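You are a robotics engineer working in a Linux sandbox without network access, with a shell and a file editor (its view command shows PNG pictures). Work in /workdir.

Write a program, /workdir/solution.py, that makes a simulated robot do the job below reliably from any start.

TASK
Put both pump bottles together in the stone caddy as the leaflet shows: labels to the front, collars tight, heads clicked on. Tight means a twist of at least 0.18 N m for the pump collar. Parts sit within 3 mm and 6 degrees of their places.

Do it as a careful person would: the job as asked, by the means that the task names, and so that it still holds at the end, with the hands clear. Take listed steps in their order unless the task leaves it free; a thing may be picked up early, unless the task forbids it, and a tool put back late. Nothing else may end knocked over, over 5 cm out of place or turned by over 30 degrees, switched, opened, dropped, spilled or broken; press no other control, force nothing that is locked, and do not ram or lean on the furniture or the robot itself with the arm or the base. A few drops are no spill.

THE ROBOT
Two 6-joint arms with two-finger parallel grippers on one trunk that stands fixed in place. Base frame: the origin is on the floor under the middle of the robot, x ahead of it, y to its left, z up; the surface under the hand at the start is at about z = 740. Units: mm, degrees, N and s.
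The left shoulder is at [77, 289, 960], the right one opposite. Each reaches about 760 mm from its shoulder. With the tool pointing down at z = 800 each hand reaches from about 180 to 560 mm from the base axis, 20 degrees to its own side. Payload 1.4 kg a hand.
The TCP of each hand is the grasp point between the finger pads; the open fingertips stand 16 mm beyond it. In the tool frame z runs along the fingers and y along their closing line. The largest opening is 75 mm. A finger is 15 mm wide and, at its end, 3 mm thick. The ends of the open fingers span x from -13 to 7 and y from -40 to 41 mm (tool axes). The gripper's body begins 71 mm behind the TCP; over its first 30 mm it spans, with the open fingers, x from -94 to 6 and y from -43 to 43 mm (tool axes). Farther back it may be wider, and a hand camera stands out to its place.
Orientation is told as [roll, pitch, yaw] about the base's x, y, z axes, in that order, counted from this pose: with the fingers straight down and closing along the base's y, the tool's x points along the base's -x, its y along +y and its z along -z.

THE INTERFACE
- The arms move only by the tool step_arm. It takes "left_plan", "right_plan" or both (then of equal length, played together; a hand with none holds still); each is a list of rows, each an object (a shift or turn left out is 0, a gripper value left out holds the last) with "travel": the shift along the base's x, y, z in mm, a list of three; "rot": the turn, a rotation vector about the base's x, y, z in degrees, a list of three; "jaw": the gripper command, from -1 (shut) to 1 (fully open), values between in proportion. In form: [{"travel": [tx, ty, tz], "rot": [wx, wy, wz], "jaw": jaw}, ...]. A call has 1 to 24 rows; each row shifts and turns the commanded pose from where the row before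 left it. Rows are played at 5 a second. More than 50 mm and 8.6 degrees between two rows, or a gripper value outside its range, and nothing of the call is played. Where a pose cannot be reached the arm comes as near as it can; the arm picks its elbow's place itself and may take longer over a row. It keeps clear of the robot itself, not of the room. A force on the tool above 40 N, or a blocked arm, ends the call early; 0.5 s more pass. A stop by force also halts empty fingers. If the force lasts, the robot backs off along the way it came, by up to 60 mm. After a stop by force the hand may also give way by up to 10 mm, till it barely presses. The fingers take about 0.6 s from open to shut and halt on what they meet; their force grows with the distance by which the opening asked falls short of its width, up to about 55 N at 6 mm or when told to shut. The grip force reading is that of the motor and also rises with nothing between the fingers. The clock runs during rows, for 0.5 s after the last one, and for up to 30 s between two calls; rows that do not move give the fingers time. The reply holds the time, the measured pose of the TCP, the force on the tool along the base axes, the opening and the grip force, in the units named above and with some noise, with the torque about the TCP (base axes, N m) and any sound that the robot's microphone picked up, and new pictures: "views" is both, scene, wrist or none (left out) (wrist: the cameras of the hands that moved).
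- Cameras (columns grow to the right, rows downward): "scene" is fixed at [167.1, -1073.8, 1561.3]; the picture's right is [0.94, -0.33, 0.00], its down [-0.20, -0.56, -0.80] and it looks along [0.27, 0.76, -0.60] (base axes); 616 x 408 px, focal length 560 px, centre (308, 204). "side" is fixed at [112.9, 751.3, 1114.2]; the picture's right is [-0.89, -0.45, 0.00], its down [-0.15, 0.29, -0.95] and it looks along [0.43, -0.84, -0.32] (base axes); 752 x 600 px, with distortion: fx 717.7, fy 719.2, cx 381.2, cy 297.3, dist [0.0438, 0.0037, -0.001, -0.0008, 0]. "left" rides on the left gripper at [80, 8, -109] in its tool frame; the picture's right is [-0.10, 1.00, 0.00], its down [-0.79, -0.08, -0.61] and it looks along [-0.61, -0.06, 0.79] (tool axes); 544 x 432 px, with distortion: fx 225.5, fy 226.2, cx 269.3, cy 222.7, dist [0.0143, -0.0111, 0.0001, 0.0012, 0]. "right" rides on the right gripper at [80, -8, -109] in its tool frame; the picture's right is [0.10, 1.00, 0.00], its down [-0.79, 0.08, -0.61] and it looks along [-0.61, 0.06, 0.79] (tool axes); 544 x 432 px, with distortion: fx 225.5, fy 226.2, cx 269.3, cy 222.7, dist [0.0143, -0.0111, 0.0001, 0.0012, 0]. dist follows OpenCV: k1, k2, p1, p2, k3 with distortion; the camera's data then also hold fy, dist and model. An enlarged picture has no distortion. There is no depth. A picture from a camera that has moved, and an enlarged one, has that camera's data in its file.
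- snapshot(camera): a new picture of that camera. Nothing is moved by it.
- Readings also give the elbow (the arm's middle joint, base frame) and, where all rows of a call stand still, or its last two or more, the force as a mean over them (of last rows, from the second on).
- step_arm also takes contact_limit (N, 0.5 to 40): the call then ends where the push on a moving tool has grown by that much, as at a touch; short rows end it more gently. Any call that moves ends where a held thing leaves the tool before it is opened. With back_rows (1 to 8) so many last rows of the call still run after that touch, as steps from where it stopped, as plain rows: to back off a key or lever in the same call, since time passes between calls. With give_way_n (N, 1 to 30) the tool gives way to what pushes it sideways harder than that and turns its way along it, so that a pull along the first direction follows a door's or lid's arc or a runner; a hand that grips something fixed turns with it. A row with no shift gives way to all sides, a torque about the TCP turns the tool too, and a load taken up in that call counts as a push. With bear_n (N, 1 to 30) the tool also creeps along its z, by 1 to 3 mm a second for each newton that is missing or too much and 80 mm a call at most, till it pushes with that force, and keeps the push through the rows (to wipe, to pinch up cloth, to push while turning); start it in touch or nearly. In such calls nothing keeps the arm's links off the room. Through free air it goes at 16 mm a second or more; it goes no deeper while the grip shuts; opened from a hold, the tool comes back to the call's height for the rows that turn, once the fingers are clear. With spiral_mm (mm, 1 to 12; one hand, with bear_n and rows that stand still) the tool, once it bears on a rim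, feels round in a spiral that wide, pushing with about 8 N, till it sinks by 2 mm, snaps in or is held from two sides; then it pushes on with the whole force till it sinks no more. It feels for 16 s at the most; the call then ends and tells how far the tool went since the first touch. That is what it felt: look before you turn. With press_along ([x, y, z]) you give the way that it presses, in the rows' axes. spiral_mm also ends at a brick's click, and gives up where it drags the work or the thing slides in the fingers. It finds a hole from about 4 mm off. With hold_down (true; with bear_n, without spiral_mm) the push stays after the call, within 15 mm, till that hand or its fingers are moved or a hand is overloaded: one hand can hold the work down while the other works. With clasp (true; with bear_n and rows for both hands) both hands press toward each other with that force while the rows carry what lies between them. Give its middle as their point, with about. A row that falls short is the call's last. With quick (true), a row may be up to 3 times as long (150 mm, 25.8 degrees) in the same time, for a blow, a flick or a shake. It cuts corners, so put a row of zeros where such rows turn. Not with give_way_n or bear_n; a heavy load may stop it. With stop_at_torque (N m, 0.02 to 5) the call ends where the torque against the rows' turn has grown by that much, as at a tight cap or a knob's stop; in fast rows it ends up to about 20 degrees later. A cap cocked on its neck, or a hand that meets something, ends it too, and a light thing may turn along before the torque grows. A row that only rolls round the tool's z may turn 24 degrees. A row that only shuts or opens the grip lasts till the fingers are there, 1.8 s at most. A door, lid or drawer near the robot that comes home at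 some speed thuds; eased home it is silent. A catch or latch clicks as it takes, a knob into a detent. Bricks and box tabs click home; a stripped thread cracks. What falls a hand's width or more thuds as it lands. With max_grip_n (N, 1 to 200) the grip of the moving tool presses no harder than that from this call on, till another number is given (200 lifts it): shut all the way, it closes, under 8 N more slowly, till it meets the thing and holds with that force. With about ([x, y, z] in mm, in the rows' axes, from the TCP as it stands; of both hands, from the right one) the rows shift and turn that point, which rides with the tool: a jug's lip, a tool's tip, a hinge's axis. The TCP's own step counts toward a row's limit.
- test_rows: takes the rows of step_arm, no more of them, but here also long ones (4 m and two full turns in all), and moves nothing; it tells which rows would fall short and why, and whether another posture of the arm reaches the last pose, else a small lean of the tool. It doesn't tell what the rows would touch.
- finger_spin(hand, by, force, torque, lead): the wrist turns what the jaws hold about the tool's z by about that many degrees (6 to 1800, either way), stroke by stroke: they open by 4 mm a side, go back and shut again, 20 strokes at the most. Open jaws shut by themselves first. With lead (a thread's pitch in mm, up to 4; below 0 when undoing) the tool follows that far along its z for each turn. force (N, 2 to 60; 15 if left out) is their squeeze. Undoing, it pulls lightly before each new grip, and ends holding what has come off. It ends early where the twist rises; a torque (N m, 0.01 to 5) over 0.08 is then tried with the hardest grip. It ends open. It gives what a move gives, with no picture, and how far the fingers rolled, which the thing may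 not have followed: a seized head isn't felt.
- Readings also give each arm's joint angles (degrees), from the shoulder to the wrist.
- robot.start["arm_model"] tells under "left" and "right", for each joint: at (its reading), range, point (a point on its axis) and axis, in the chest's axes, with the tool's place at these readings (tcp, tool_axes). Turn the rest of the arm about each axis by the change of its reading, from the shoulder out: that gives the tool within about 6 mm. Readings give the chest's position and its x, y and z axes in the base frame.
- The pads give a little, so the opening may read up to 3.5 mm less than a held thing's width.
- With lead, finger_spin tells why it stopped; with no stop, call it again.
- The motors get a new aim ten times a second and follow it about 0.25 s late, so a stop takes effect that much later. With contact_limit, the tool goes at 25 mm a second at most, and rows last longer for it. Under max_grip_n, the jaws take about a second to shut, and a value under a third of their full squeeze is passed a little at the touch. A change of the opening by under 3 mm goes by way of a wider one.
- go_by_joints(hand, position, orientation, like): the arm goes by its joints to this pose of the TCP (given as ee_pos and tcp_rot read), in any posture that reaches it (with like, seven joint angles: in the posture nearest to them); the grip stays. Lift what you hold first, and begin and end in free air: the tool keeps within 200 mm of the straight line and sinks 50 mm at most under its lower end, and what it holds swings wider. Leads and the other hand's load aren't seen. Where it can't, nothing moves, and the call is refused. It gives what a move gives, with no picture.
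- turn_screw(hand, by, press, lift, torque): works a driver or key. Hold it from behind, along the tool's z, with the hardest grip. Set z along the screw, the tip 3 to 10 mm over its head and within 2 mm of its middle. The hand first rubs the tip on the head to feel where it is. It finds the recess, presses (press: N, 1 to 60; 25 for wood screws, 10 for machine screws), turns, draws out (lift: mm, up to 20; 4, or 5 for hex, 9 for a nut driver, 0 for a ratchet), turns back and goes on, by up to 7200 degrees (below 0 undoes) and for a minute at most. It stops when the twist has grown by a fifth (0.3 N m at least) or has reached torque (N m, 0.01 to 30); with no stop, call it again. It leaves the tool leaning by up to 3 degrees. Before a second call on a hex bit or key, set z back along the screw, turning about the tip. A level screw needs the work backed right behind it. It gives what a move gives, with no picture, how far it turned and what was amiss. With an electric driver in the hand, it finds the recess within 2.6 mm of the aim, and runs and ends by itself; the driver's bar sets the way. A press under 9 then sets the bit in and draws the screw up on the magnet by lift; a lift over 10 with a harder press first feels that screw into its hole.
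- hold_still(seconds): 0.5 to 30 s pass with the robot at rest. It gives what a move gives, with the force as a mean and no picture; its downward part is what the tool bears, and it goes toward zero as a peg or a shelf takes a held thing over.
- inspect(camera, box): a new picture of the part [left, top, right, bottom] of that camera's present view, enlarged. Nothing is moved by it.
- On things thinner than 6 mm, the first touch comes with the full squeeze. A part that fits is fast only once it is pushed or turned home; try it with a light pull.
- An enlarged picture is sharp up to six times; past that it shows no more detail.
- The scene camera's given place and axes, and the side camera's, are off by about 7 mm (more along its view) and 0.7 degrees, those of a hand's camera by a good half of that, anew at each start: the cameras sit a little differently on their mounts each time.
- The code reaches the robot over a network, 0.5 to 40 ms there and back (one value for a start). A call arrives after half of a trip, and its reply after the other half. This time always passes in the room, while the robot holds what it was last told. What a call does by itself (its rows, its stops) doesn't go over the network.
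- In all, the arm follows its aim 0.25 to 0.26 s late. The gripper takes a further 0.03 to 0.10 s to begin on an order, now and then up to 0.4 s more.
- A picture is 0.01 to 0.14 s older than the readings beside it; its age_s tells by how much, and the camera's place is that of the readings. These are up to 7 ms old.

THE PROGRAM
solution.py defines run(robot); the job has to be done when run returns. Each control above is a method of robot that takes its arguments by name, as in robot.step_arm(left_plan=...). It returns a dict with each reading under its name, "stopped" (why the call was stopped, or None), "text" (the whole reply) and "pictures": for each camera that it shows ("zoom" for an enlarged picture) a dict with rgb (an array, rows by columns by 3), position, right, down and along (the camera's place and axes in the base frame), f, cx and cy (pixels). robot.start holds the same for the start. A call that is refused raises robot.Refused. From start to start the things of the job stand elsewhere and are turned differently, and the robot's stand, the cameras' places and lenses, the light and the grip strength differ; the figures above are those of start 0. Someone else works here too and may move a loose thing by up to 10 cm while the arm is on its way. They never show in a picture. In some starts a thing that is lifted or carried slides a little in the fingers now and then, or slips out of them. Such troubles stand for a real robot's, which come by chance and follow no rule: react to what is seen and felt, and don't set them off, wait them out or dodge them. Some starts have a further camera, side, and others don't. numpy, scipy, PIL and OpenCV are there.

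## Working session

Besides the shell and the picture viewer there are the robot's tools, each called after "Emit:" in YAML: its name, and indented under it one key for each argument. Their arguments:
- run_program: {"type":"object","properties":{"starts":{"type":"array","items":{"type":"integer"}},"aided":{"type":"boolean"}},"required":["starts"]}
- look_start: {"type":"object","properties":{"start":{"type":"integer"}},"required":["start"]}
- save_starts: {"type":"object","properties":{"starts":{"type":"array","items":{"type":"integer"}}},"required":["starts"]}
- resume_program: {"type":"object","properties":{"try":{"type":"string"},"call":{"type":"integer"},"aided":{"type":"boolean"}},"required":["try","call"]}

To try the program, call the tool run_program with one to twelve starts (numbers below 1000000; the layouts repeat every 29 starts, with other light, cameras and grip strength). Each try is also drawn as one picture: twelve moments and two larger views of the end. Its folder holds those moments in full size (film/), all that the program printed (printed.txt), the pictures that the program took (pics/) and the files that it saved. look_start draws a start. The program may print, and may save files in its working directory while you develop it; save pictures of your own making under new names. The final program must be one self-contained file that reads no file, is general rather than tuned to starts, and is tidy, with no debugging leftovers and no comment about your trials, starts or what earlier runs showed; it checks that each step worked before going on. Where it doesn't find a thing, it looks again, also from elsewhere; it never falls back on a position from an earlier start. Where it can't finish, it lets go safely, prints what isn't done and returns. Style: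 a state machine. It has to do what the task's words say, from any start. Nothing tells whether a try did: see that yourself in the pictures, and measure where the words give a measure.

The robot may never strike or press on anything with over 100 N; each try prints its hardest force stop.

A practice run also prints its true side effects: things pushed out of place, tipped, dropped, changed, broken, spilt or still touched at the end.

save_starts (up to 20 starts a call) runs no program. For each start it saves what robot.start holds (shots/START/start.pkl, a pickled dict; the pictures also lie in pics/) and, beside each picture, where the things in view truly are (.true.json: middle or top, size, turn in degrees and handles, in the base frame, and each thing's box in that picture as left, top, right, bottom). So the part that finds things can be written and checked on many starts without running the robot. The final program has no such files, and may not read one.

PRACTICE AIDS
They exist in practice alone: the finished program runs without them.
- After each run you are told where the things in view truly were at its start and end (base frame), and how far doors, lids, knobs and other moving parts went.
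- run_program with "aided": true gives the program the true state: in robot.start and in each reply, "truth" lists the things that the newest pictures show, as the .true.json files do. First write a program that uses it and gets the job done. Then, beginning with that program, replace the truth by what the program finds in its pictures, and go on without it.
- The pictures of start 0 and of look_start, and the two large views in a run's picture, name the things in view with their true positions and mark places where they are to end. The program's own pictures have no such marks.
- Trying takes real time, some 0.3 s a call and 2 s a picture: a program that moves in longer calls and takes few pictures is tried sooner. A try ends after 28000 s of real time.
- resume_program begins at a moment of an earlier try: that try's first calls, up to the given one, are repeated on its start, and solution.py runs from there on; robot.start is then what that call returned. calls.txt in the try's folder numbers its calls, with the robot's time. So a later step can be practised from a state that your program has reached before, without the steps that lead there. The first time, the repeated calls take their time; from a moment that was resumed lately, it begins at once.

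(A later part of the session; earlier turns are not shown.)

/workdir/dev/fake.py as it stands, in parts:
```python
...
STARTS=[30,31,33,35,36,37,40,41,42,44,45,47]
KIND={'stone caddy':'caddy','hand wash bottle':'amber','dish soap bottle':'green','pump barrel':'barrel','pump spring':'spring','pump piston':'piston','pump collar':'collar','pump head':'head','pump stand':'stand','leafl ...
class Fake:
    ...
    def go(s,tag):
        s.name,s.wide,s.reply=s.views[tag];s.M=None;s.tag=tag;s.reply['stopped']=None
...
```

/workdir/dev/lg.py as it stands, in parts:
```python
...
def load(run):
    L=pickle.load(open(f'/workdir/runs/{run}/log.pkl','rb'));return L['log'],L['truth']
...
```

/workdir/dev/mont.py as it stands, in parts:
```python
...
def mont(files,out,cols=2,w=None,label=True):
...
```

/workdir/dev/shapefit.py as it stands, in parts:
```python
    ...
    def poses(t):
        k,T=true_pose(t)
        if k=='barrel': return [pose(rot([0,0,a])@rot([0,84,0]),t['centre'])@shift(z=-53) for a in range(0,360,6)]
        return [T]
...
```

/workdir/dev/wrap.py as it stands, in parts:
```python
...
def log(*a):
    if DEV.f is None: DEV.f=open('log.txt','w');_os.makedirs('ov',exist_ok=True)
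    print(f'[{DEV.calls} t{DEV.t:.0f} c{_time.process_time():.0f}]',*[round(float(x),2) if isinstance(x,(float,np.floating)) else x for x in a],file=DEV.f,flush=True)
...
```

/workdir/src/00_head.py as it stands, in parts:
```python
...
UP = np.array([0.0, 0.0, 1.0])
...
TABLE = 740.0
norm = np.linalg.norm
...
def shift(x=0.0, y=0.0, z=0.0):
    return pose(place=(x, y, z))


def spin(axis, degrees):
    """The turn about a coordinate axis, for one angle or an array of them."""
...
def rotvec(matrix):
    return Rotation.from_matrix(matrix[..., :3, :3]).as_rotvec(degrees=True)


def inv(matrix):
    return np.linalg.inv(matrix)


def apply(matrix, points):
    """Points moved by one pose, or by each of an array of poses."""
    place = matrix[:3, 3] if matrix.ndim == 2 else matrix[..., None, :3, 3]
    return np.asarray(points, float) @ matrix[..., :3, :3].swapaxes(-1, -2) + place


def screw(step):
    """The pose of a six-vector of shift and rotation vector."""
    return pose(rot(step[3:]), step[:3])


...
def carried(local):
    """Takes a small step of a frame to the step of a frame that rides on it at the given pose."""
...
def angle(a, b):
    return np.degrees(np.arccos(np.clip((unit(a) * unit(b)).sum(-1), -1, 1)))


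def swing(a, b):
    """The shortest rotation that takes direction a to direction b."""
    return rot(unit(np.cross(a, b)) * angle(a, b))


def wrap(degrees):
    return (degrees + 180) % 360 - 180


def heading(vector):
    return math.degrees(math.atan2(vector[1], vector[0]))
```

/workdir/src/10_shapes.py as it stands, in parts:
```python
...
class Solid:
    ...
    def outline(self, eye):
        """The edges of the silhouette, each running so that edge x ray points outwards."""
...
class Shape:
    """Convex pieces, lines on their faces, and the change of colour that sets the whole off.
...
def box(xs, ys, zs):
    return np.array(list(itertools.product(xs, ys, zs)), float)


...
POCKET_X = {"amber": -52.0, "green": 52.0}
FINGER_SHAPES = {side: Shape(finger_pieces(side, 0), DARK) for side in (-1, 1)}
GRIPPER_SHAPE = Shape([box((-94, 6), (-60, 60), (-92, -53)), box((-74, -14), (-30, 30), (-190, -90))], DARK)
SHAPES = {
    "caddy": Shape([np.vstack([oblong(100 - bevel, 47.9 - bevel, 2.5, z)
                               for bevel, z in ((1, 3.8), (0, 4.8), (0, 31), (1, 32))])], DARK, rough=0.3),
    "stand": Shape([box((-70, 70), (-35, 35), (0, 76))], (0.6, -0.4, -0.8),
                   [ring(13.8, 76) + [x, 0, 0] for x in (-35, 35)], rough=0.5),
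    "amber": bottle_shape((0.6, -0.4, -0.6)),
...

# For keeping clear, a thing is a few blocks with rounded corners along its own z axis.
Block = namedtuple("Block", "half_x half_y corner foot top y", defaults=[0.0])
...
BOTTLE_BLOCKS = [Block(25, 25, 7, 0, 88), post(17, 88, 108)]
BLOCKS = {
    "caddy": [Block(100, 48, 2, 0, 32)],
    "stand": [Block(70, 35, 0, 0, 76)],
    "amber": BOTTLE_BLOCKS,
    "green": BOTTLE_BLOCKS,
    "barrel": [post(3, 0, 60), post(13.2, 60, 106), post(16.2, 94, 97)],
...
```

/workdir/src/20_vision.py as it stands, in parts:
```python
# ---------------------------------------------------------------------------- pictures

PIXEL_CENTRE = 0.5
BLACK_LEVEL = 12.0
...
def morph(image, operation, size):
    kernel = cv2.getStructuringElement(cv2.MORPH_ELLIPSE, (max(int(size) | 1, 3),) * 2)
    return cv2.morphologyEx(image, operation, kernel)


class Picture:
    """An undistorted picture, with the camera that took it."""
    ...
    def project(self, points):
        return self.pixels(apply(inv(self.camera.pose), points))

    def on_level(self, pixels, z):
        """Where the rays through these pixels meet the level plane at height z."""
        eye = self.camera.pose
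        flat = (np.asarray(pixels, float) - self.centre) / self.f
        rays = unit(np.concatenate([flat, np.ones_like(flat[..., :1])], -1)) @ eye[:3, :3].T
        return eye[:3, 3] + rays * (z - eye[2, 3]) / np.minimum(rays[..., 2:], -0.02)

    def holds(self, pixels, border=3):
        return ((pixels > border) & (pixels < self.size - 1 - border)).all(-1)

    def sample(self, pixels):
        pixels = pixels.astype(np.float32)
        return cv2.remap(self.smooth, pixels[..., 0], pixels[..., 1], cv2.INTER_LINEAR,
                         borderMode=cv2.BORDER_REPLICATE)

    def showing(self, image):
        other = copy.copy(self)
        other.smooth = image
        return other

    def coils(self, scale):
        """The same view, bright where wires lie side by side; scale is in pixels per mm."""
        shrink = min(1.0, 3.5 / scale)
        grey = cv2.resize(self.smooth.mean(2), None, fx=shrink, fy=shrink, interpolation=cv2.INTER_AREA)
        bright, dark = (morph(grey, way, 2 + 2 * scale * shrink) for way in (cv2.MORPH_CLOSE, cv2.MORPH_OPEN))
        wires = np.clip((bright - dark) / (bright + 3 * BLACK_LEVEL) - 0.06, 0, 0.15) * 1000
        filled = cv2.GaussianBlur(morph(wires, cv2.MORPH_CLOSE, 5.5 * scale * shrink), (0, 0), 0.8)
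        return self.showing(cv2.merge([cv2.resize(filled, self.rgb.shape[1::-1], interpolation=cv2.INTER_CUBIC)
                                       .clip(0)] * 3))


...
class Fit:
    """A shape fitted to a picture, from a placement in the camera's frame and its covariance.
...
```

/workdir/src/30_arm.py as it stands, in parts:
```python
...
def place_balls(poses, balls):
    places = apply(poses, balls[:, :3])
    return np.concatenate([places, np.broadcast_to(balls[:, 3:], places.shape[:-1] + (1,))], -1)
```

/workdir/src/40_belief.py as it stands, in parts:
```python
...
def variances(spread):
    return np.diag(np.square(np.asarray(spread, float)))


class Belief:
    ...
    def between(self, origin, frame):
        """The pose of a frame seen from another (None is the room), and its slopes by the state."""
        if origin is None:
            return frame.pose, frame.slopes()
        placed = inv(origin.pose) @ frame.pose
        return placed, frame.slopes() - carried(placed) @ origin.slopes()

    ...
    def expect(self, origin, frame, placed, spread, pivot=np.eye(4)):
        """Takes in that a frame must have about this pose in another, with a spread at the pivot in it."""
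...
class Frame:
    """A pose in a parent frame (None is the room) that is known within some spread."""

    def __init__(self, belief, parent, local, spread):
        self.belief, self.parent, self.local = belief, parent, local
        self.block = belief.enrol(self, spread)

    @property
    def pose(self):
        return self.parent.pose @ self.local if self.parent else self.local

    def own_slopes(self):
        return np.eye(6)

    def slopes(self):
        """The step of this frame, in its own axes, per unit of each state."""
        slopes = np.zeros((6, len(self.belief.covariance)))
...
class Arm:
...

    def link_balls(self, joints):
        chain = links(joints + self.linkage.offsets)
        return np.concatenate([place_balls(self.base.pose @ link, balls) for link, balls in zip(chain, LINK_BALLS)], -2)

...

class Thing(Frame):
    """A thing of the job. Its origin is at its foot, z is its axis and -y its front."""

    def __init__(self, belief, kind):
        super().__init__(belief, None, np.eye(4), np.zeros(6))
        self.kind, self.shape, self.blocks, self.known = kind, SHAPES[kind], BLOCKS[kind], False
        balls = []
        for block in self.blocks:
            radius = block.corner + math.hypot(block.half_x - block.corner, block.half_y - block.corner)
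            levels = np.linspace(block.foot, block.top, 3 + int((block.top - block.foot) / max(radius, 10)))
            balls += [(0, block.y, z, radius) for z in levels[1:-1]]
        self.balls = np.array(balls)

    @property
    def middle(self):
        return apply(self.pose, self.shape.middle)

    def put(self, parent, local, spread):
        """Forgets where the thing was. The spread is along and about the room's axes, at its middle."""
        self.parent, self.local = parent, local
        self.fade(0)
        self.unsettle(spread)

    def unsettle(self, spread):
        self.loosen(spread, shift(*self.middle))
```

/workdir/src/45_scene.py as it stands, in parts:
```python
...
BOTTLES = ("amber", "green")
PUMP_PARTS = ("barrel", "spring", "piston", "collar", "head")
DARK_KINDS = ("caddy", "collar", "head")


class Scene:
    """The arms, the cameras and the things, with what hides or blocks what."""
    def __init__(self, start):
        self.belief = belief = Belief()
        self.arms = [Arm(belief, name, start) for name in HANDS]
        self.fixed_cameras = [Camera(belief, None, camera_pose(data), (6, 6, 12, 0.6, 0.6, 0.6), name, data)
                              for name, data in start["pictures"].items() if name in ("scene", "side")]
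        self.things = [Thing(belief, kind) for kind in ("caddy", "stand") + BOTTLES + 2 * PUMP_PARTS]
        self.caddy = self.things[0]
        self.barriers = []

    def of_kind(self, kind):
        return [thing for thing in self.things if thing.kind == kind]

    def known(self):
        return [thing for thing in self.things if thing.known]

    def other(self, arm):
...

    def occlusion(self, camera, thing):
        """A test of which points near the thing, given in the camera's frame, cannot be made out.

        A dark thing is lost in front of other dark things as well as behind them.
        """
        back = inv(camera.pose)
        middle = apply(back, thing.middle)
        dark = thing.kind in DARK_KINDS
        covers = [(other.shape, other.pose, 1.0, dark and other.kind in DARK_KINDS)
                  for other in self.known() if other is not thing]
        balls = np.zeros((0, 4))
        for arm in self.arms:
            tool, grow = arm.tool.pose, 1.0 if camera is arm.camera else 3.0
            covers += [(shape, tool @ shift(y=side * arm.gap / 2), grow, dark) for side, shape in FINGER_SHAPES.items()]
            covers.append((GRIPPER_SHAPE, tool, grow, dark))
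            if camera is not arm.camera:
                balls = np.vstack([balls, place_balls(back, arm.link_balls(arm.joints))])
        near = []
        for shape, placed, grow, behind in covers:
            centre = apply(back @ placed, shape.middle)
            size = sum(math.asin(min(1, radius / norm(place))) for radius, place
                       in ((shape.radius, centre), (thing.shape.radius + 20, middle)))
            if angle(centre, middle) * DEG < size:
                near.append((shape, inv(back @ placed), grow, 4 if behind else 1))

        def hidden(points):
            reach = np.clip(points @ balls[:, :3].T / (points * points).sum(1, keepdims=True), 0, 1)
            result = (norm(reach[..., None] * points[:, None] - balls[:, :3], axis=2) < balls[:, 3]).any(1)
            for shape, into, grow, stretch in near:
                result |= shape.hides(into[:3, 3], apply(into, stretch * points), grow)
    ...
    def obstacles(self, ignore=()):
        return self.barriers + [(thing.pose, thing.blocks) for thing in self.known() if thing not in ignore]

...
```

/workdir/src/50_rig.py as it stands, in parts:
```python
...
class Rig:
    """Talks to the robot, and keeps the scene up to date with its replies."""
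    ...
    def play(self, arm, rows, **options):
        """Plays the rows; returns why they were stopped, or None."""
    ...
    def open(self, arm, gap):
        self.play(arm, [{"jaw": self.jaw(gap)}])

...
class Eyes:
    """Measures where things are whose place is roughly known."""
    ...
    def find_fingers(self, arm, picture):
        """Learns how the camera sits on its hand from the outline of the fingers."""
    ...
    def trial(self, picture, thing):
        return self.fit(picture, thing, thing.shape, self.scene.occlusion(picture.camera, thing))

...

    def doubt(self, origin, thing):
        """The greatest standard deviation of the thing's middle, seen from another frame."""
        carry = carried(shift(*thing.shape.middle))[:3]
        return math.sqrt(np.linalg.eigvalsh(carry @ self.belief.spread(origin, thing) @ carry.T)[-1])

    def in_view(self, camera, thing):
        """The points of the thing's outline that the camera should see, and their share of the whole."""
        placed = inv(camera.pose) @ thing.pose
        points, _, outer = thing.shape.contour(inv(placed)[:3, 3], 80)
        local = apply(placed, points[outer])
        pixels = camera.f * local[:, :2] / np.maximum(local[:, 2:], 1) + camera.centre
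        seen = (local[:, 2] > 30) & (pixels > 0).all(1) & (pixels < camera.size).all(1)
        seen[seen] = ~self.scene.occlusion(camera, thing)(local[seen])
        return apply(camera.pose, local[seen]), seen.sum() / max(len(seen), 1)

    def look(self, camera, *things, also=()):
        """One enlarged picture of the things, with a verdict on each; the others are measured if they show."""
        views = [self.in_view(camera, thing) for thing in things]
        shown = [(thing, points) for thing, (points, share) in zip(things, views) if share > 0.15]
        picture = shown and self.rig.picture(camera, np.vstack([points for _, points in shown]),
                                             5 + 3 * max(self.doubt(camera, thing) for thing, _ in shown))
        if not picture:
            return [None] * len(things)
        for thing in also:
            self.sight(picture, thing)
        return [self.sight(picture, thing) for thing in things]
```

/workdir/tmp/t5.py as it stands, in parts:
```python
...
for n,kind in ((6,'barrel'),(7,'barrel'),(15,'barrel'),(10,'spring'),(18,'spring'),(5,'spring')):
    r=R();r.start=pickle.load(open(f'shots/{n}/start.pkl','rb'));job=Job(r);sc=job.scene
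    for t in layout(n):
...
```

View /workdir/tmp/a.png

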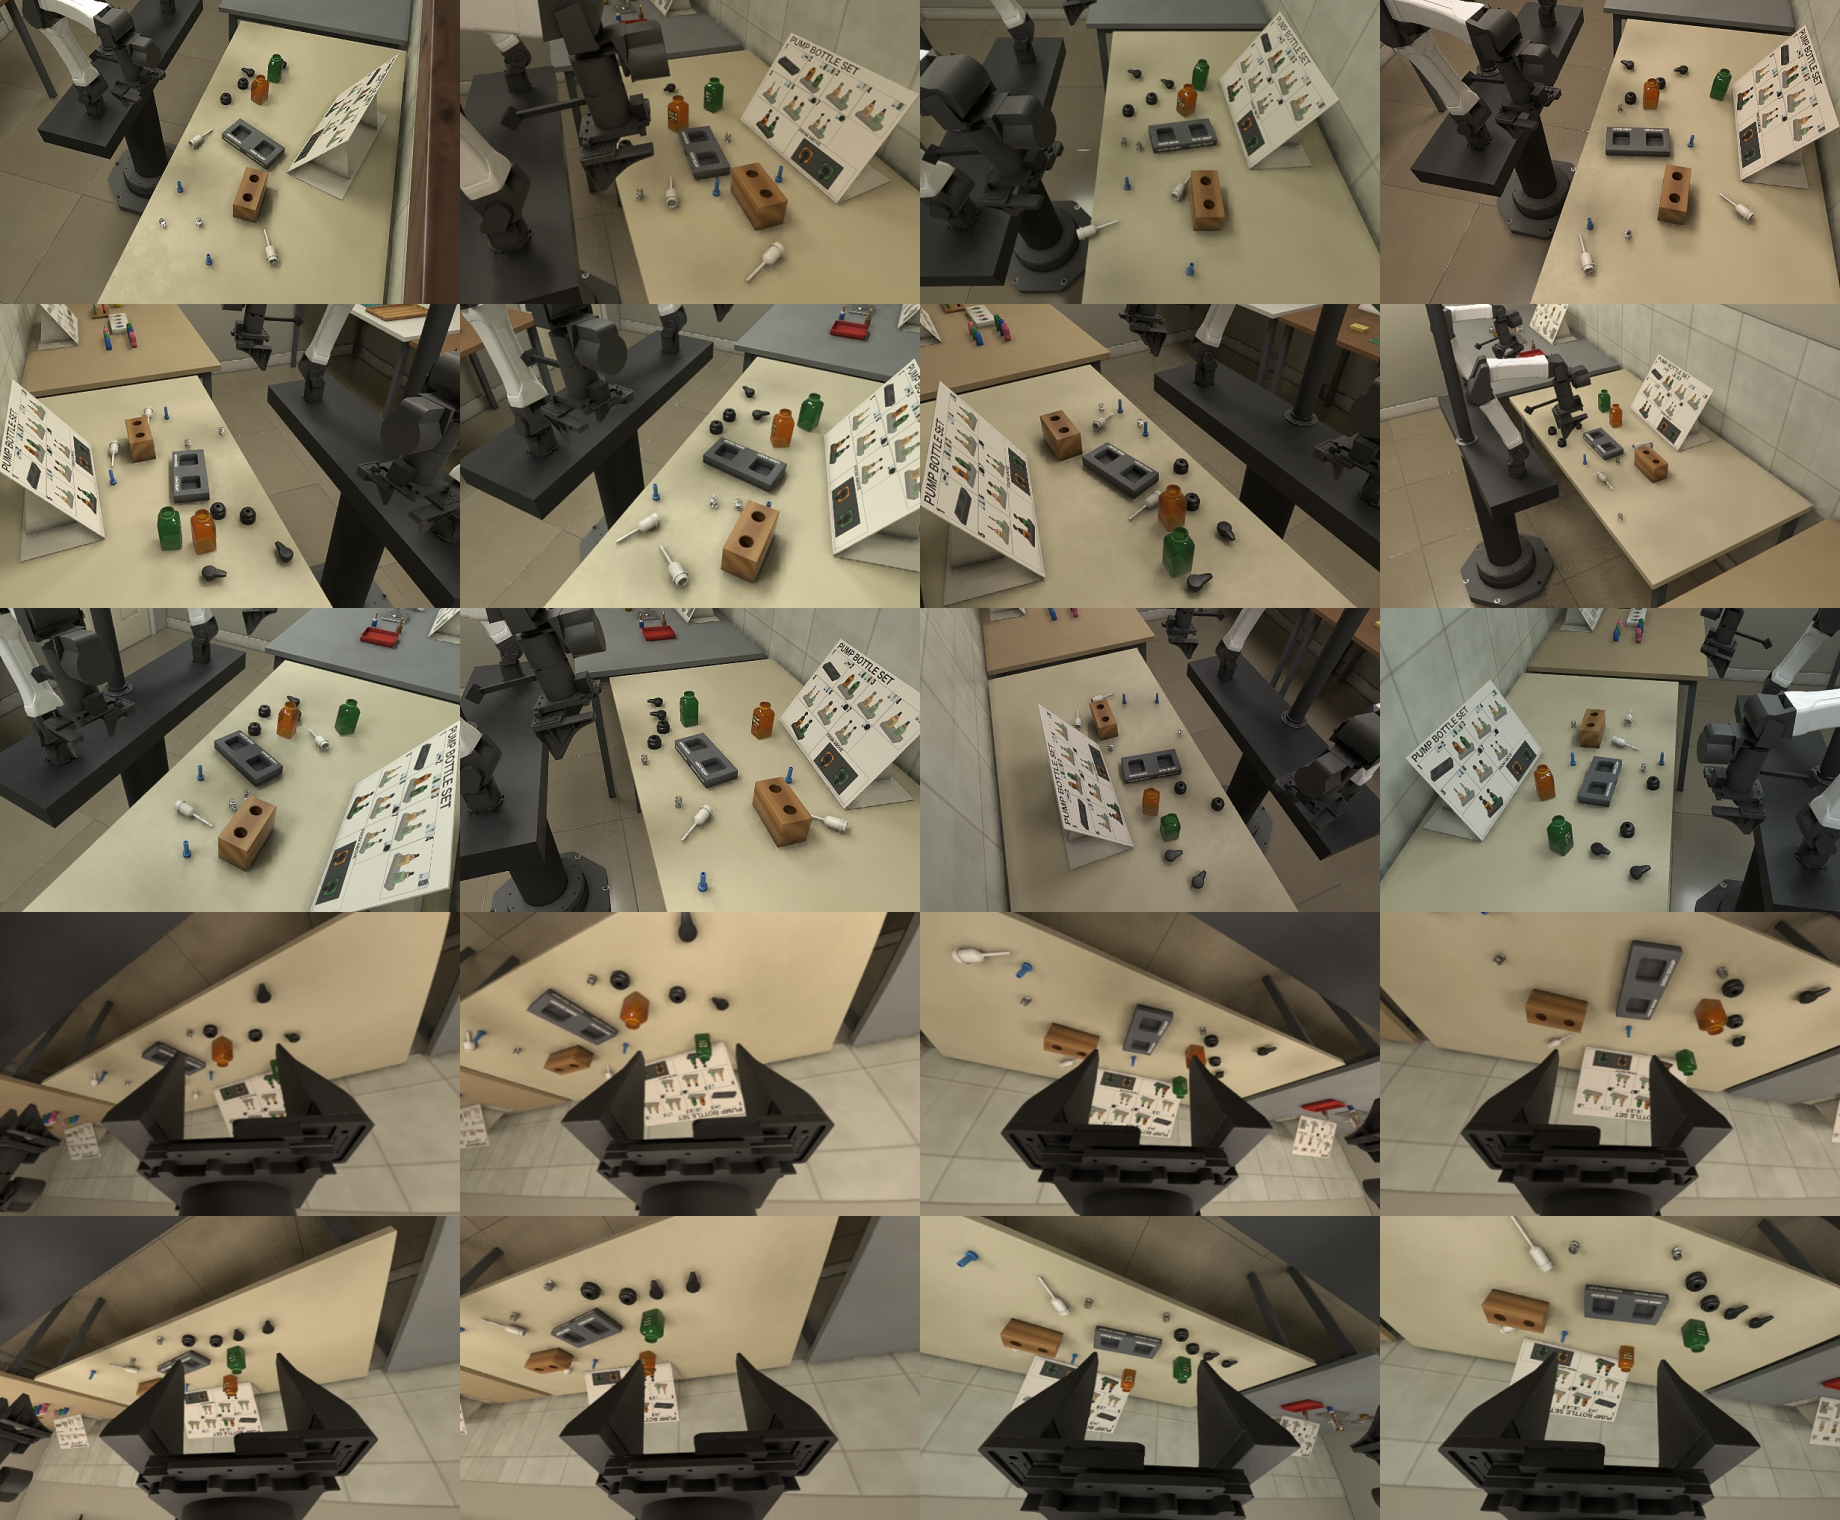

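```bash
cd /workdir; export OMP_NUM_THREADS=1 OPENBLAS_NUM_THREADS=1; mkdir -p old/v1; cp src/*.py old/v1/
python - <<'E'
from dev.sub import *
sub('src/10_shapes.py',
'''SHAPES = {
''','''SHAPES = {
    "leaflet": Shape([box((-210, 210), (-1, 1), (0, 328))], (0.2, 0.2, 0.6), rough=2.0, either=0.5),
''',
'''# For keeping clear, a thing''','''# The ways in which a thing can rest, as the direction in it that then points down. It is laid out in the first.
UPRIGHT, UPSIDE_DOWN, ON_SIDE = (0, 0, -1), (0, 1e-6, 1), (1, 0, 0)
RESTS = {
    "leaflet": [(0, 0.588, -0.809)],
    "caddy": [UPRIGHT],
    "stand": [UPRIGHT],
    "amber": [UPRIGHT, ON_SIDE],
    "green": [UPRIGHT, ON_SIDE],
    "barrel": [(0, -0.995, -0.105), UPSIDE_DOWN],
    "spring": [UPRIGHT, ON_SIDE],
    "piston": [UPRIGHT, (0.994, 0, 0.107)],
    "collar": [UPRIGHT, ON_SIDE, UPSIDE_DOWN],
    "head": [UPRIGHT, (0.945, -0.326, 0), (-0.945, -0.326, 0), UPSIDE_DOWN],
}


def resting(kind, attitude, place, level=TABLE):
    """The pose of a thing that rests in this attitude, with its middle over the place."""
    shape, attitude = SHAPES[kind], pose(attitude)
    return shift(*(place[:2] - apply(attitude, shape.middle)[:2]), level - apply(attitude, shape.points)[:, 2].min()) @ attitude


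# For keeping clear, a thing''',
'''BLOCKS = {
''','''BLOCKS = {
    "leaflet": [Block(212, 4, 0, 0, 330)],
''')
between('src/40_belief.py','class Thing(Frame):','    @property\n    def middle','''class Thing(Frame):
    """A thing of the job. Its origin is at its foot, z is its axis and -y its front.

    trust counts the looks that found it against those that did not. fronts are the turns about its axis
    at which its lettered side may yet be.
    """

    def __init__(self, belief, kind):
        super().__init__(belief, None, np.eye(4), np.zeros(6))
        self.kind, self.shape, self.blocks = kind, SHAPES[kind], BLOCKS[kind]
        self.trust, self.fronts = 0, [0]
        balls = []
        for block in self.blocks:
            half = min(block.half_x, block.half_y)
            radius = block.corner + math.hypot(half - block.corner, block.half_y - block.corner)
            levels = np.linspace(block.foot, block.top, 3 + int((block.top - block.foot) / max(radius, 10)))
            balls += [(x, block.y, z, radius) for z in levels[1:-1] for x in {half - block.half_x, block.half_x - half}]
        self.balls = np.array(balls)

''')
sub('src/45_scene.py',
'''        self.things = [Thing(belief, kind) for kind in ("caddy", "stand") + BOTTLES + 2 * PUMP_PARTS]
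        self.caddy = self.things[0]
        self.barriers = []

    def of_kind(self, kind):
        return [thing for thing in self.things if thing.kind == kind]

    def known(self):
        return [thing for thing in self.things if thing.known]
''','''        self.things = []

    def known(self, *kinds):
        """The things whose place is known, the most trusted first."""
        return sorted((thing for thing in self.things if thing.trust > 0 and (thing.kind in kinds or not kinds)),
                      key=lambda thing: -thing.trust)

    def lost(self, kind):
        return [thing for thing in self.things if thing.trust <= 0 and thing.kind == kind]

    def missing(self):
        return KIT - Counter(thing.kind for thing in self.known())
''',
'''DARK_KINDS = ("caddy", "collar", "head")
''','''DARK_KINDS = ("caddy", "collar", "head")
KIT = Counter(("leaflet", "caddy", "stand") + BOTTLES + 2 * PUMP_PARTS)
TRUNK = (np.eye(4), [Block(160, 500, 0, 0, 850)])
''',
'return self.barriers + [','return [TRUNK] + [')
sub('src/20_vision.py',
'''    def coils(self, scale):''','''    def reduced(self, factor):
        other = self.showing(cv2.resize(self.smooth, None, fx=factor, fy=factor, interpolation=cv2.INTER_AREA))
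        other.f, other.centre = self.f * factor, (self.centre + PIXEL_CENTRE) * factor - PIXEL_CENTRE
        other.size = np.array(other.smooth.shape[1::-1])
        return other

    def adopt(self, other, mask):
        """A mask of another picture from the same place, as it lies in this one."""
        scale = self.f / other.f
        return cv2.warpAffine(mask.astype(np.uint8), np.c_[scale * np.eye(2), self.centre - scale * other.centre],
                              self.smooth.shape[1::-1]) > 0

    def scale_at(self, point):
        """Pixels per mm."""
        return self.f / max(apply(inv(self.camera.pose), point)[2], 40)

    def silhouette(self, shape, placed, grow=0.0):
        mask = np.zeros(self.smooth.shape[:2], np.uint8)
        seen = inv(self.camera.pose) @ placed
        for solid in shape.solids:
            local = apply(seen, solid.points)
            if local[:, 2].min() > 5:
                corners = cv2.convexHull((16 * self.pixels(local)).astype(np.int32))
                cv2.fillConvexPoly(mask, corners, 1, shift=4)
                if grow:
                    cv2.polylines(mask, [corners], True, 1, math.ceil(2 * grow * self.f / local[:, 2].mean()), shift=4)
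        return mask > 0

    def tones(self, bare):
        """Masks of the colours that stand out from the bare table, and the lightness against it."""
        logs = np.log(self.smooth + BLACK_LEVEL)
        logs -= np.median(logs[bare], axis=0)
        red, blue, light = logs[..., 0] - logs[..., 1], logs[..., 2] - logs[..., 1], logs.mean(2)
        tones = {"warm": (red > 0.11) & (red - blue > 0.2), "green": (red + blue < -0.25) & (red < -0.1),
                 "blue": blue - red > 0.42}
        tones["grey"] = ((blue - red > 0.055) | (light < -0.9)) & ~np.any(list(tones.values()), axis=0)
        return tones, light

    def coils(self, scale):''',
'''    return cv2.morphologyEx(image, operation, kernel)
''','''    if image.dtype == bool:
        return cv2.morphologyEx(image.astype(np.uint8), operation, kernel) > 0
    return cv2.morphologyEx(image, operation, kernel)
''')
E
cat > src/60_find.py <<'E'
# ---------------------------------------------------------------------------- searching

WORK_AREA = np.array([[245.0, -740.0], [900.0, 450.0]])
FULL_TRUST = 3

# The tone of each kind, and the range of its lightness against the table.
LOOKS = {
    "caddy": ("grey", -1.5, -0.25), "stand": ("warm", -2, 0.2), "amber": ("warm", -2, 0.2), "green": ("green", -2.5, 0),
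    "barrel": ("grey", -0.35, 1), "spring": ("grey", -0.9, -0.1), "piston": ("blue", -2, 0.2),
    "collar": ("grey", -3, -0.7), "head": ("grey", -3, -0.7),
}
Guess = namedtuple("Guess", "value kind placed")


def patch(xs, ys, zs):
    """A grid of points, half a millimetre apart, on a face."""
    axes = [np.arange(low, high + 0.1, 0.5) for low, high in (xs, ys, zs)]
    return np.stack(np.meshgrid(*axes, indexing="ij"), -1).squeeze()


# Where a thing is lettered, the normal of that face, and the turns after which its outline is the same.
Lettering = namedtuple("Lettering", "points normal turns")
LETTERING = {"caddy": Lettering(patch((-80, 80), (-41, -33), (32, 32)), UP, (0, 180)),
             **dict.fromkeys(BOTTLES, Lettering(patch((-12, 12), (-25, -25), (46, 71)), (0, -1, 0), (0, 90, 180, 270)))}


class Finder:
    """Finds things by their colour against the table, and tells them apart by their outline."""

    def __init__(self, eyes):
        self.eyes, self.rig, self.scene, self.belief = eyes, eyes.rig, eyes.scene, eyes.belief

    def scan(self, camera):
        """Checks the known things that the camera sees, and looks closely at whatever else is on the table."""
        wide = self.rig.picture(camera)
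        ground = wide.on_level(np.indices(wide.smooth.shape[:2]).T.swapaxes(0, 1)[..., ::-1], TABLE + 10)
        scales = wide.f / apply(inv(camera.pose), ground)[..., 2].clip(40)
        area = ((ground[..., :2] > WORK_AREA[0]) & (ground[..., :2] < WORK_AREA[1])).all(-1)
        if not self.scene.known("leaflet"):
            self.find_leaflet(wide)
        table = area & ~self.cover(wide, self.scene.known())
        if table.sum() < 2000:
            return
        tones, light = wide.tones(table)
        coloured = np.any(list(tones.values()), axis=0)
        tones["grey"] |= ~coloured & (morph(light, cv2.MORPH_BLACKHAT, 20 * np.median(scales[table])) > 0.2)
        bare = ~morph(coloured | tones["grey"], cv2.MORPH_DILATE, 3) & (light > -0.5)
        unchecked = [thing for thing in self.scene.known(*LOOKS) if thing.parent is None]
        for _ in range(30):
            for thing in [thing for thing in unchecked if self.eyes.doubt(camera, thing) < 8]:
                unchecked.remove(thing)
                self.check(wide, tones, thing)
            cover = self.cover(wide, [thing for thing in self.scene.known() if thing not in unchecked])
            blobs = [(size, tone, blob) for tone, mask in tones.items()
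                     for size, blob in self.blobs(mask & area & ~cover, bare, cover, scales)]
            if not blobs:
                break
            _, tone, blob = max(blobs, key=lambda each: each[0])
            picture = self.rig.picture(camera, ground[blob], 18)
            guesses = self.guesses(picture, wide, tone, blob, bare & table, cover) if picture else []
            if not any(self.adopt(picture, guess, unchecked) for guess in guesses[:2]):
                area &= ~blob

    def cover(self, picture, things):
        """The part of the picture that the arms and these things fill."""
        mask = np.zeros(picture.smooth.shape[:2], np.uint8)
        for thing in things:
            mask |= picture.silhouette(thing.shape, thing.pose, 4 + 3 * thing.shape.rough)
        for arm in self.scene.arms:
            own = picture.camera is arm.camera
            for shape, placed in arm.outlines():
                mask |= picture.silhouette(shape, placed, 3 if own else 15)
            for *centre, radius in [] if own else place_balls(inv(picture.camera.pose), arm.balls(arm.joints, arm.gap)):
                if centre[2] > 60:
                    cv2.circle(mask, picture.pixels(np.array(centre)).astype(int).tolist(),
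                               int((radius + 10) * picture.f / centre[2]), 1, -1)
        return mask > 0

    @staticmethod
    def blobs(mask, bare, cover, scales):
        """The patches of the mask that have the size of a thing and table around them, with their size in mm²."""
        count, labels = cv2.connectedComponents(morph(mask, cv2.MORPH_CLOSE, 3).astype(np.uint8))
        sizes = np.bincount(labels.ravel(), (scales ** -2.0 * (scales > 0.25)).ravel())
        for label in np.flatnonzero((sizes > 70) & (sizes < 45000) & (np.arange(count) > 0)):
            blob = labels == label
            around = morph(blob, cv2.MORPH_DILATE, 9) & ~morph(blob, cv2.MORPH_DILATE, 5)
            if (around & bare & ~cover).sum() > 0.3 * around.sum() + 0.2 * (around & ~cover).sum():
                yield sizes[label], blob

    def guesses(self, picture, wide, tone, blob, bare, cover):
        """What the patch may be and how it would lie, the best guess first."""
        middle = np.argwhere(blob).mean(0)[::-1]
        scale = picture.scale_at(wide.on_level(middle, TABLE + 20))
        factor = min(1.0, 1 / scale)
        small = picture.reduced(factor)
        near, bare, cover = (small.adopt(wide, mask) for mask in (blob, bare, cover))
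        if not bare.any():
            return []
        tones, light = small.tones(bare)
        unsure = cover | np.any([mask for name, mask in tones.items() if name != tone], axis=0)
        found = []
        for kind, (own_tone, darkest, lightest) in LOOKS.items():
            shape = SHAPES[kind]
            if own_tone != tone:
                continue
            mask = picture.coils(scale).reduced(factor).smooth[..., 0] > 75 if shape.coiled else tones[tone]
            mask = morph(mask, cv2.MORPH_CLOSE, 4)
            evidence = np.where(unsure | (mask & ~morph(near, cv2.MORPH_DILATE, 16)), -0.15, 2.0 * mask - 1)
            options = []
            for down in RESTS[kind] if self.scene.lost(kind) else RESTS[kind][:1]:
                for turn in range(0, 360, 10):
                    attitude = spin(Z, turn) @ pose(swing(down, -UP))
                    value, placed = self.match(small, evidence, kind, attitude, wide, middle)
                    options.append(Guess(value * (1 if down is RESTS[kind][0] else 0.97), kind, placed))
            best = max(options, key=lambda guess: guess.value)
            inside = small.silhouette(shape, best.placed)
            shown = inside & ~unsure
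            if best.value > 0.4 * inside.sum() > 0 and mask[shown].mean() > 0.65 and darkest < np.median(light[shown]) < lightest:
                found.append(best)
        return sorted(found, key=lambda guess: -guess.value)

    @staticmethod
    def match(picture, evidence, kind, attitude, wide, pixel):
        """Slides a thing over the table, from the ray through a pixel of the wide picture, to the most evidence."""
        shape = SHAPES[kind]
        height = apply(resting(kind, attitude, np.zeros(2)), shape.middle)[2]
        middle = wide.on_level(pixel, height)
        inside = picture.silhouette(shape, resting(kind, attitude, middle))
        outside = morph(inside, cv2.MORPH_DILATE, 7)
        left, top, width, high = cv2.boundingRect(outside.astype(np.uint8))
        if not width:
            return 0.0, resting(kind, attitude, middle)
        template = (1.5 * inside - 0.5 * outside)[top:top + high, left:left + width]
        values = cv2.matchTemplate(evidence.astype(np.float32), template.astype(np.float32), cv2.TM_CCORR)
        _, value, _, corner = cv2.minMaxLoc(values)
        return value, resting(kind, attitude, picture.on_level(picture.project(middle) + corner - (left, top), height))

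    def adopt(self, picture, guess, unchecked):
        """Takes a guess for true if its edges bear it out: as a known thing seen anew, a lost one, or a new one."""
        camera, shape = picture.camera, SHAPES[guess.kind]
        middle = apply(guess.placed, shape.middle)
        carry = carried(inv(shift(*middle)) @ guess.placed)
        slack = math.sqrt(np.trace(self.belief.spread(None, camera)[3:, 3:]))
        spread = carry @ variances((2, 2, 2, slack, slack, 5)) @ carry.T
        along = carry[:, :3] @ (middle - camera.pose[:3, 3]) * (0.01 + 0.015 * slack)
        placed = inv(camera.pose) @ guess.placed
        fit = Fit(picture, shape, placed, spread + np.outer(along, along),
                  self.scene.occlusion(camera, guess.kind, middle, unchecked))
        if fit.match < 0.65 or fit.share < 0.45:
            return False
        twins = [thing for thing in unchecked if thing.kind == guess.kind
                 and norm(thing.middle - middle) < 10 + 4 * self.eyes.doubt(camera, thing)]
        thing = min(twins or self.scene.lost(guess.kind) or [self.enlist(guess.kind)],
                    key=lambda each: norm(each.middle - middle))
        placed = placed @ screw(fit.step)
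        if twins:
            unchecked.remove(thing)
            turn = heading((inv(camera.pose @ placed) @ thing.pose)[:3, X])
            placed = placed @ spin(Z, turn)
        else:
            thing.put(None, resting(guess.kind, spin(Z, rotvec(camera.pose @ placed @ inv(guess.placed))[2]) @ guess.placed,
                                    middle), (40, 40, 0.3, 0.3, 0.3, 8))
            thing.trust, thing.fronts = 0, list(LETTERING[guess.kind].turns) if guess.kind in LETTERING else [0]
        self.belief.expect(camera, thing, placed, (1.5, 1.5, 0.03 * norm(placed[:3, 3]), 90, 90, 90),
                           pose(swing(UP, inv(placed)[:3, 3] - shape.middle), shape.middle))
        thing.trust += 1
        if self.eyes.sight(picture, thing):
            self.read_front(picture, thing)
        return True

    def enlist(self, kind):
        self.scene.things.append(Thing(self.belief, kind))
        return self.scene.things[-1]

    def check(self, wide, tones, thing):
        """Looks closely at a thing unless it is well known and its colour still shows where it should."""
        shown = wide.silhouette(thing.shape, thing.pose) & ~self.cover(wide, set(self.scene.known()) - {thing})
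        if shown.sum() < 25:
            return
        if thing.trust >= FULL_TRUST and len(thing.fronts) == 1 and tones[LOOKS[thing.kind][0]][shown].mean() > 0.5:
            return
        picture = self.eyes.close_up(wide.camera, [thing], 0.4)
        seen = picture and self.eyes.sight(picture, thing)
        if seen:
            thing.trust = min(thing.trust + 1, FULL_TRUST)
            self.read_front(picture, thing)
        elif seen is False:
            thing.trust -= 1 if tones[LOOKS[thing.kind][0]][shown].mean() > 0.15 else FULL_TRUST

    def read_front(self, picture, thing):
        """Narrows down which side of the thing is lettered, and turns its frame to match."""
        for turn in list(thing.fronts):
            if len(thing.fronts) == 1:
                break
            share = self.letters(picture, thing, turn)
            if share > 0.16:
                thing.fronts = [turn]
            elif share < 0.04 and thing.kind in BOTTLES:
                thing.fronts.remove(turn)
        if len(thing.fronts) == 1:
            thing.turn_frame(thing.fronts.pop())
            thing.fronts = [0]

    def letters(self, picture, thing, turn=0):
        """The share of light strokes where the letters would be after this turn; not a number if that is hidden."""
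        lettering = LETTERING[thing.kind]
        placed = inv(picture.camera.pose) @ thing.pose @ spin(Z, turn)
        local = apply(placed, lettering.points)
        pixels, few = picture.pixels(local), local[::8, ::8].reshape(-1, 3)
        hidden = self.scene.occlusion(picture.camera, thing.kind, thing.middle, [thing])
        if angle(-few.mean(0), placed[:3, :3] @ lettering.normal) > 75 or picture.scale_at(thing.middle) < 1.2 \
                or not picture.holds(pixels).all() or hidden(few).mean() > 0.1:
            return math.nan
        return (morph(np.log(picture.sample(pixels).mean(2) + BLACK_LEVEL), cv2.MORPH_TOPHAT, 11) > 0.12).mean()

    def find_leaflet(self, wide):
        """Tries the leaflet all along the back of the table for an outline with edges on it and print within."""
        shape, steps = SHAPES["leaflet"], np.linspace(0.03, 0.97, 16)
        sides = [(np.c_[420 * steps - 210, 0 * steps, 0 * steps + z], (0, 0, way)) for z, way in ((0, -1), (328, 1))]
        sides += [(np.c_[0 * steps + 210 * way, 0 * steps, 328 * steps], (way, 0, 0)) for way in (-1, 1)]
        inner, outer = (np.vstack([points + step * np.array(way) for points, way in sides]) for step in (-7, 7))
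        face = patch((-180, 180), (0, 0), (30, 300))[::90, ::90].reshape(-1, 3)
        light = np.log(wide.smooth[..., 2] + BLACK_LEVEL)
        printed = cv2.blur((morph(light, cv2.MORPH_BLACKHAT, 7) > 0.15).astype(np.float32), (15, 15))
        layers = wide.showing(cv2.merge([morph(light, cv2.MORPH_CLOSE, 3), np.minimum(printed, 0.1) * 10,
                                         1 - self.cover(wide, []).astype(np.float32)]))
        places = np.array(list(itertools.product(range(560, 860, 6), range(-420, 320, 6), [TABLE])))[:, None]
        best = (0.0, None)
        for turn in range(-102, -77, 2):
            attitude = spin(Z, turn) @ pose(swing(RESTS["leaflet"][0], -UP))
            pixels = [wide.project(places + apply(attitude, points)) for points in (inner, outer, face)]
            within, without, sheet = (layers.sample(each) * wide.holds(each)[..., None] for each in pixels)
            step = (within - without)[..., 0]
            edges = (np.clip(np.maximum(step, -0.4 * step) / 0.15, 0, 1) * within[..., 2] * without[..., 2]).mean(1)
            values = edges * (sheet[..., 1] * sheet[..., 2]).mean(1)
            if values.max() > best[0]:
                best = (values.max(), shift(*places[values.argmax(), 0]) @ attitude)
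        if best[0] > 0.2:
            leaflet = self.enlist("leaflet")
            leaflet.put(None, best[1], (20, 20, 1, 0.5, 0.5, 2))
            leaflet.trust = 1
            self.eyes.sight(wide, leaflet)
        return best[0]


E
python - <<'E'
from dev.sub import *
sub('src/45_scene.py',
'''    def occlusion(self, camera, thing):
        """A test of which points near the thing, given in the camera's frame, cannot be made out.
''','''    def occlusion(self, camera, kind, place, ignore):
        """A test of which points of a thing at this place, given in the camera's frame, cannot be made out.
''',
'''        middle = apply(back, thing.middle)
        dark = thing.kind in DARK_KINDS
''','''        middle = apply(back, place)
        dark = kind in DARK_KINDS
''',
'if other is not thing]','if other not in ignore]',
'''            tool, grow = arm.tool.pose, 1.0 if camera is arm.camera else 3.0
            covers += [(shape, tool @ shift(y=side * arm.gap / 2), grow, dark) for side, shape in FINGER_SHAPES.items()]
            covers.append((GRIPPER_SHAPE, tool, grow, dark))
''','''            covers += [(shape, placed, 1.0 if camera is arm.camera else 3.0, dark) for shape, placed in arm.outlines()]
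''',
'(thing.shape.radius + 20, middle)','(SHAPES[kind].radius + 20, middle)')
sub('src/40_belief.py',
'''    def link_balls(self, joints):''','''    def outlines(self):
        """The shapes of the hand with their poses."""
        tool = self.tool.pose
        return [(GRIPPER_SHAPE, tool)] + [(shape, tool @ shift(y=side * self.gap / 2)) for side, shape in FINGER_SHAPES.items()]

    def link_balls(self, joints):''',
'''    def unsettle(self, spread):''','''    def turn_frame(self, degrees):
        """Turns the frame about the axis without moving the thing."""
        carry, covariance = carried(spin(Z, degrees)), self.belief.covariance
        self.local = self.local @ spin(Z, degrees)
        covariance[self.block] = carry @ covariance[self.block]
        covariance[:, self.block] = covariance[:, self.block] @ carry.T

    def unsettle(self, spread):''')
sub('src/50_rig.py',
'self.scene.occlusion(picture.camera, thing))','self.scene.occlusion(picture.camera, thing.kind, thing.middle, [thing]))',
'self.scene.occlusion(camera, thing)(local[seen])','self.scene.occlusion(camera, thing.kind, thing.middle, [thing])(local[seen])',
'''        """The greatest standard deviation of the thing's middle, seen from another frame."""
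        carry = carried(shift(*thing.shape.middle))[:3]
        return math.sqrt(np.linalg.eigvalsh(carry @ self.belief.spread(origin, thing) @ carry.T)[-1])
''','''        """The greatest standard deviation of the thing's middle across the camera's line of sight."""
        sight = apply(inv(thing.pose), camera.pose[:3, 3]) - thing.shape.middle
        carry = carried(pose(swing(UP, sight), thing.shape.middle))[:2]
        return math.sqrt(np.linalg.eigvalsh(carry @ self.belief.spread(camera, thing) @ carry.T)[-1])
''','def doubt(self, origin, thing)','def doubt(self, camera, thing)')
between('src/50_rig.py','    def look(self, camera, *things, also=()):',None,'''    def close_up(self, camera, things, least=0.15):
        """An enlarged picture of those of the things of which enough is in view, or None."""
        views = [(thing, *self.in_view(camera, thing)) for thing in things]
        shown = [(thing, points) for thing, points, share in views if share > least]
        if not shown:
            return None
        return self.rig.picture(camera, np.vstack([points for _, points in shown]),
                                5 + 3 * max(self.doubt(camera, thing) for thing, _ in shown))

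    def look(self, camera, *things, also=()):
        """One enlarged picture of the things, with a verdict on each; the others are measured if they show."""
        picture = self.close_up(camera, things)
        if not picture:
            return [None] * len(things)
        for thing in also:
            self.sight(picture, thing)
        return [self.sight(picture, thing) for thing in things]


''')
sub('src/60_find.py','self.eyes.doubt(camera, thing) < 8','self.eyes.doubt(camera, thing) < 5')
E
cat > tmp/t6.py <<'E'
from dev.lib import *
from dev.fake import *
import sys,time,os
V='-v' in sys.argv
ims=[]
_g=Finder.guesses
def g(self,picture,wide,tone,blob,*a):
    r=_g(self,picture,wide,tone,blob,*a);p=wide.on_level(np.argwhere(blob).mean(0)[::-1],750)
    if V: print('    blob',tone,p[:2].round(),blob.sum(),[(x.kind,int(x.value)) for x in r])
    if not r:
        im=picture.rgb[...,::-1].copy();cv2.drawContours(im,cv2.findContours(picture.adopt(wide,blob).astype(np.uint8),0,1)[0],-1,(0,0,255),1);cv2.putText(im,f'{n} {tag} {tone}',(5,40),0,1.3,(255,0,0),3);ims.append(cv2.resize(im,(200,150)))
    return r
Finder.guesses=g
_a=Finder.adopt
def a(self,picture,guess,u):
    r=_a(self,picture,guess,u)
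    if V: print('      adopt',guess.kind,r)
    if not r:
        im=picture.rgb[...,::-1].copy();cv2.drawContours(im,cv2.findContours(picture.silhouette(SHAPES[guess.kind],guess.placed).astype(np.uint8),0,1)[0],-1,(0,255,0),2);cv2.putText(im,f'{n} {tag} {guess.kind}',(5,40),0,1.3,(0,0,255),3);ims.append(cv2.resize(im,(200,150)))
    return r
Finder.adopt=a
for n in [int(x) for x in sys.argv[1:] if x.isdigit()] or STARTS:
    f=Fake(n);sc=Scene(f.start);rig=Rig(f,sc);ey=Eyes(rig,sc);fi=Finder(ey);t0=time.process_time();s=''
    for a_ in sc.arms: ey.find_fingers(a_,Picture(a_.camera,f.start['pictures'][a_.name]))
    for tag in f.views:
        if tag=='side' and '-n' in sys.argv: continue
        f.go(tag);rig.play(sc.arms[0],[{}]);c=[c for c in sc.fixed_cameras+[a.camera for a in sc.arms] if c.name==f.name][0]
        if V: print(tag)
        k=f.n;fi.scan(c);s+=f' {len(sc.known())}/{f.n-k}'
    out=[];E=[]
    for th in sc.known():
        c=[t for t in f.truth if KIND[t['name']]==th.kind]
        if not c: out.append(f'{th.kind}{th.middle[:2].round()}y{heading(th.pose[:3,0]):.0f}t{th.trust}');continue
        t=min(c,key=lambda t:norm(t['centre']-th.middle));d=norm(t['centre']-th.middle);dy=wrap(heading(th.pose[:3,0])-t['yaw'])*(th.kind in('caddy','amber','green','head','barrel'))
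        if d>8 or abs(dy)>5 or th.trust<2 or len(th.fronts)>1: out.append(f'!{th.kind}{th.middle[:2].round()} d{d:.0f} y{dy:.0f} t{th.trust} {th.fronts}')
        else: E.append(d)
    print(n,s,f'{time.process_time()-t0:.0f}s maxerr {max(E,default=0):.1f}',dict(sc.missing()),*out,flush=True)
from dev.mont import mont
if ims: mont(ims[:63],'tmp/a.png',9)
print(len(ims))
E
python tmp/t6.py 30 -v 2>&1 | tail -70
```

```text
scene
    blob grey [ 569. -185.] 3065 [('caddy', 17400), ('head', 1237)]
      adopt caddy True
    blob grey [ 836. -262.] 2348 [('barrel', 1577)]
      adopt barrel False
    blob warm [ 629. -397.] 2262 [('stand', 11992), ('amber', 5122)]
      adopt stand True
    blob warm [530.  61.] 781 [('amber', 6268)]
      adopt amber True
    blob green [554. 193.] 600 [('green', 5444)]
      adopt green True
    blob grey [ 395. -240.] 406 [('barrel', 1032)]
      adopt barrel True
    blob grey [317. 372.] 214 [('collar', 1278), ('head', 1150)]
      adopt collar False
      adopt head False
    blob grey [ 731. -563.] 442 [('barrel', 1530)]
      adopt barrel True
    blob grey [456.  77.] 204 [('collar', 1671), ('head', 1148)]
      adopt collar True
    blob grey [420. -24.] 213 [('collar', 1670), ('head', 1158)]
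      adopt collar True
    blob grey [457. 147.] 182 [('head', 1329), ('collar', 870)]
      adopt head True
    blob grey [ 402. -572.] 146 [('spring', 483)]
      adopt spring True
    blob grey [ 505. -539.] 133 [('spring', 451)]
      adopt spring True
    blob grey [ 401. -439.] 98 []
    blob grey [ 569. -638.] 105 []
    blob grey [ 408. -249.] 48 []
    blob grey [587. 235.] 23 []
side
    blob warm [ 706. -358.] 2521 [('stand', 11708), ('amber', 5901)]
      adopt stand True
    blob blue [ 425. -417.] 146 [('piston', 763)]
      adopt piston True
    blob grey [ 597. -620.] 149 []
    blob grey [ 860. -325.] 82 []
    blob grey [569. 256.] 27 []
left_near
    blob grey [ 513. -211.] 724 [('caddy', 5582), ('collar', 1617), ('head', 1182)]
      adopt caddy True
    blob grey [291. 381.] 1787 [('head', 1477), ('collar', 1170)]
      adopt head False
      adopt collar False
    blob grey [572. 219.] 159 [('head', 1116)]
      adopt head True
    blob grey [ 571. -650.] 63 []
left_far
    blob warm [ 648. -463.] 1890 [('stand', 18116), ('amber', 9557)]
      adopt stand True
    blob grey [ 574. -650.] 66 []
right_near
    blob warm [ 729. -418.] 2758 [('stand', 20012), ('amber', 8172)]
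      adopt stand True
    blob grey [ 580. -651.] 163 []
    blob grey [ 300. -474.] 177 []
    blob grey [ 716. -281.] 9 []
    blob grey [ 383. -215.] 21 []
right_far
    blob grey [ 580. -655.] 205 []
30  12/18 13/16 14/15 14/5 14/8 14/3 11s maxerr 3.7 {'piston': 1} stand[ 623. -414.]y90t5 leaflet[858. -56.]y-102t1
19
```

```bash
cd /workdir; export OMP_NUM_THREADS=1 OPENBLAS_NUM_THREADS=1; cat > tmp/t7.py <<'E'
from dev.lib import *
from dev.mont import mont
import pickle,time
ims=[]
for n in range(20):
    class R: start=pickle.load(open(f'shots/{n}/start.pkl','rb'))
    sc=Scene(R.start);rig=Rig(R,sc);ey=Eyes(rig,sc);fi=Finder(ey);c=sc.fixed_cameras[0];p=Picture(c,R.start['pictures'][c.name]);t0=time.process_time()
    v=fi.find_leaflet(p);im=p.rgb[...,::-1].copy()
    for th in sc.known():
        cv2.drawContours(im,cv2.findContours(p.silhouette(th.shape,th.pose).astype(np.uint8),0,1)[0],-1,(0,0,255),2)
        cv2.putText(im,f'{n} {v:.2f} {th.middle[0]:.0f} {th.middle[1]:.0f} {heading(th.pose[:3,0]):.0f}',(5,400),0,1,(0,255,255),2)
    ims.append(im)
print(time.process_time()-t0)
mont(ims,'tmp/a.png',5,330)
E
python tmp/t7.py
```

```text
1.1771609420000004
```

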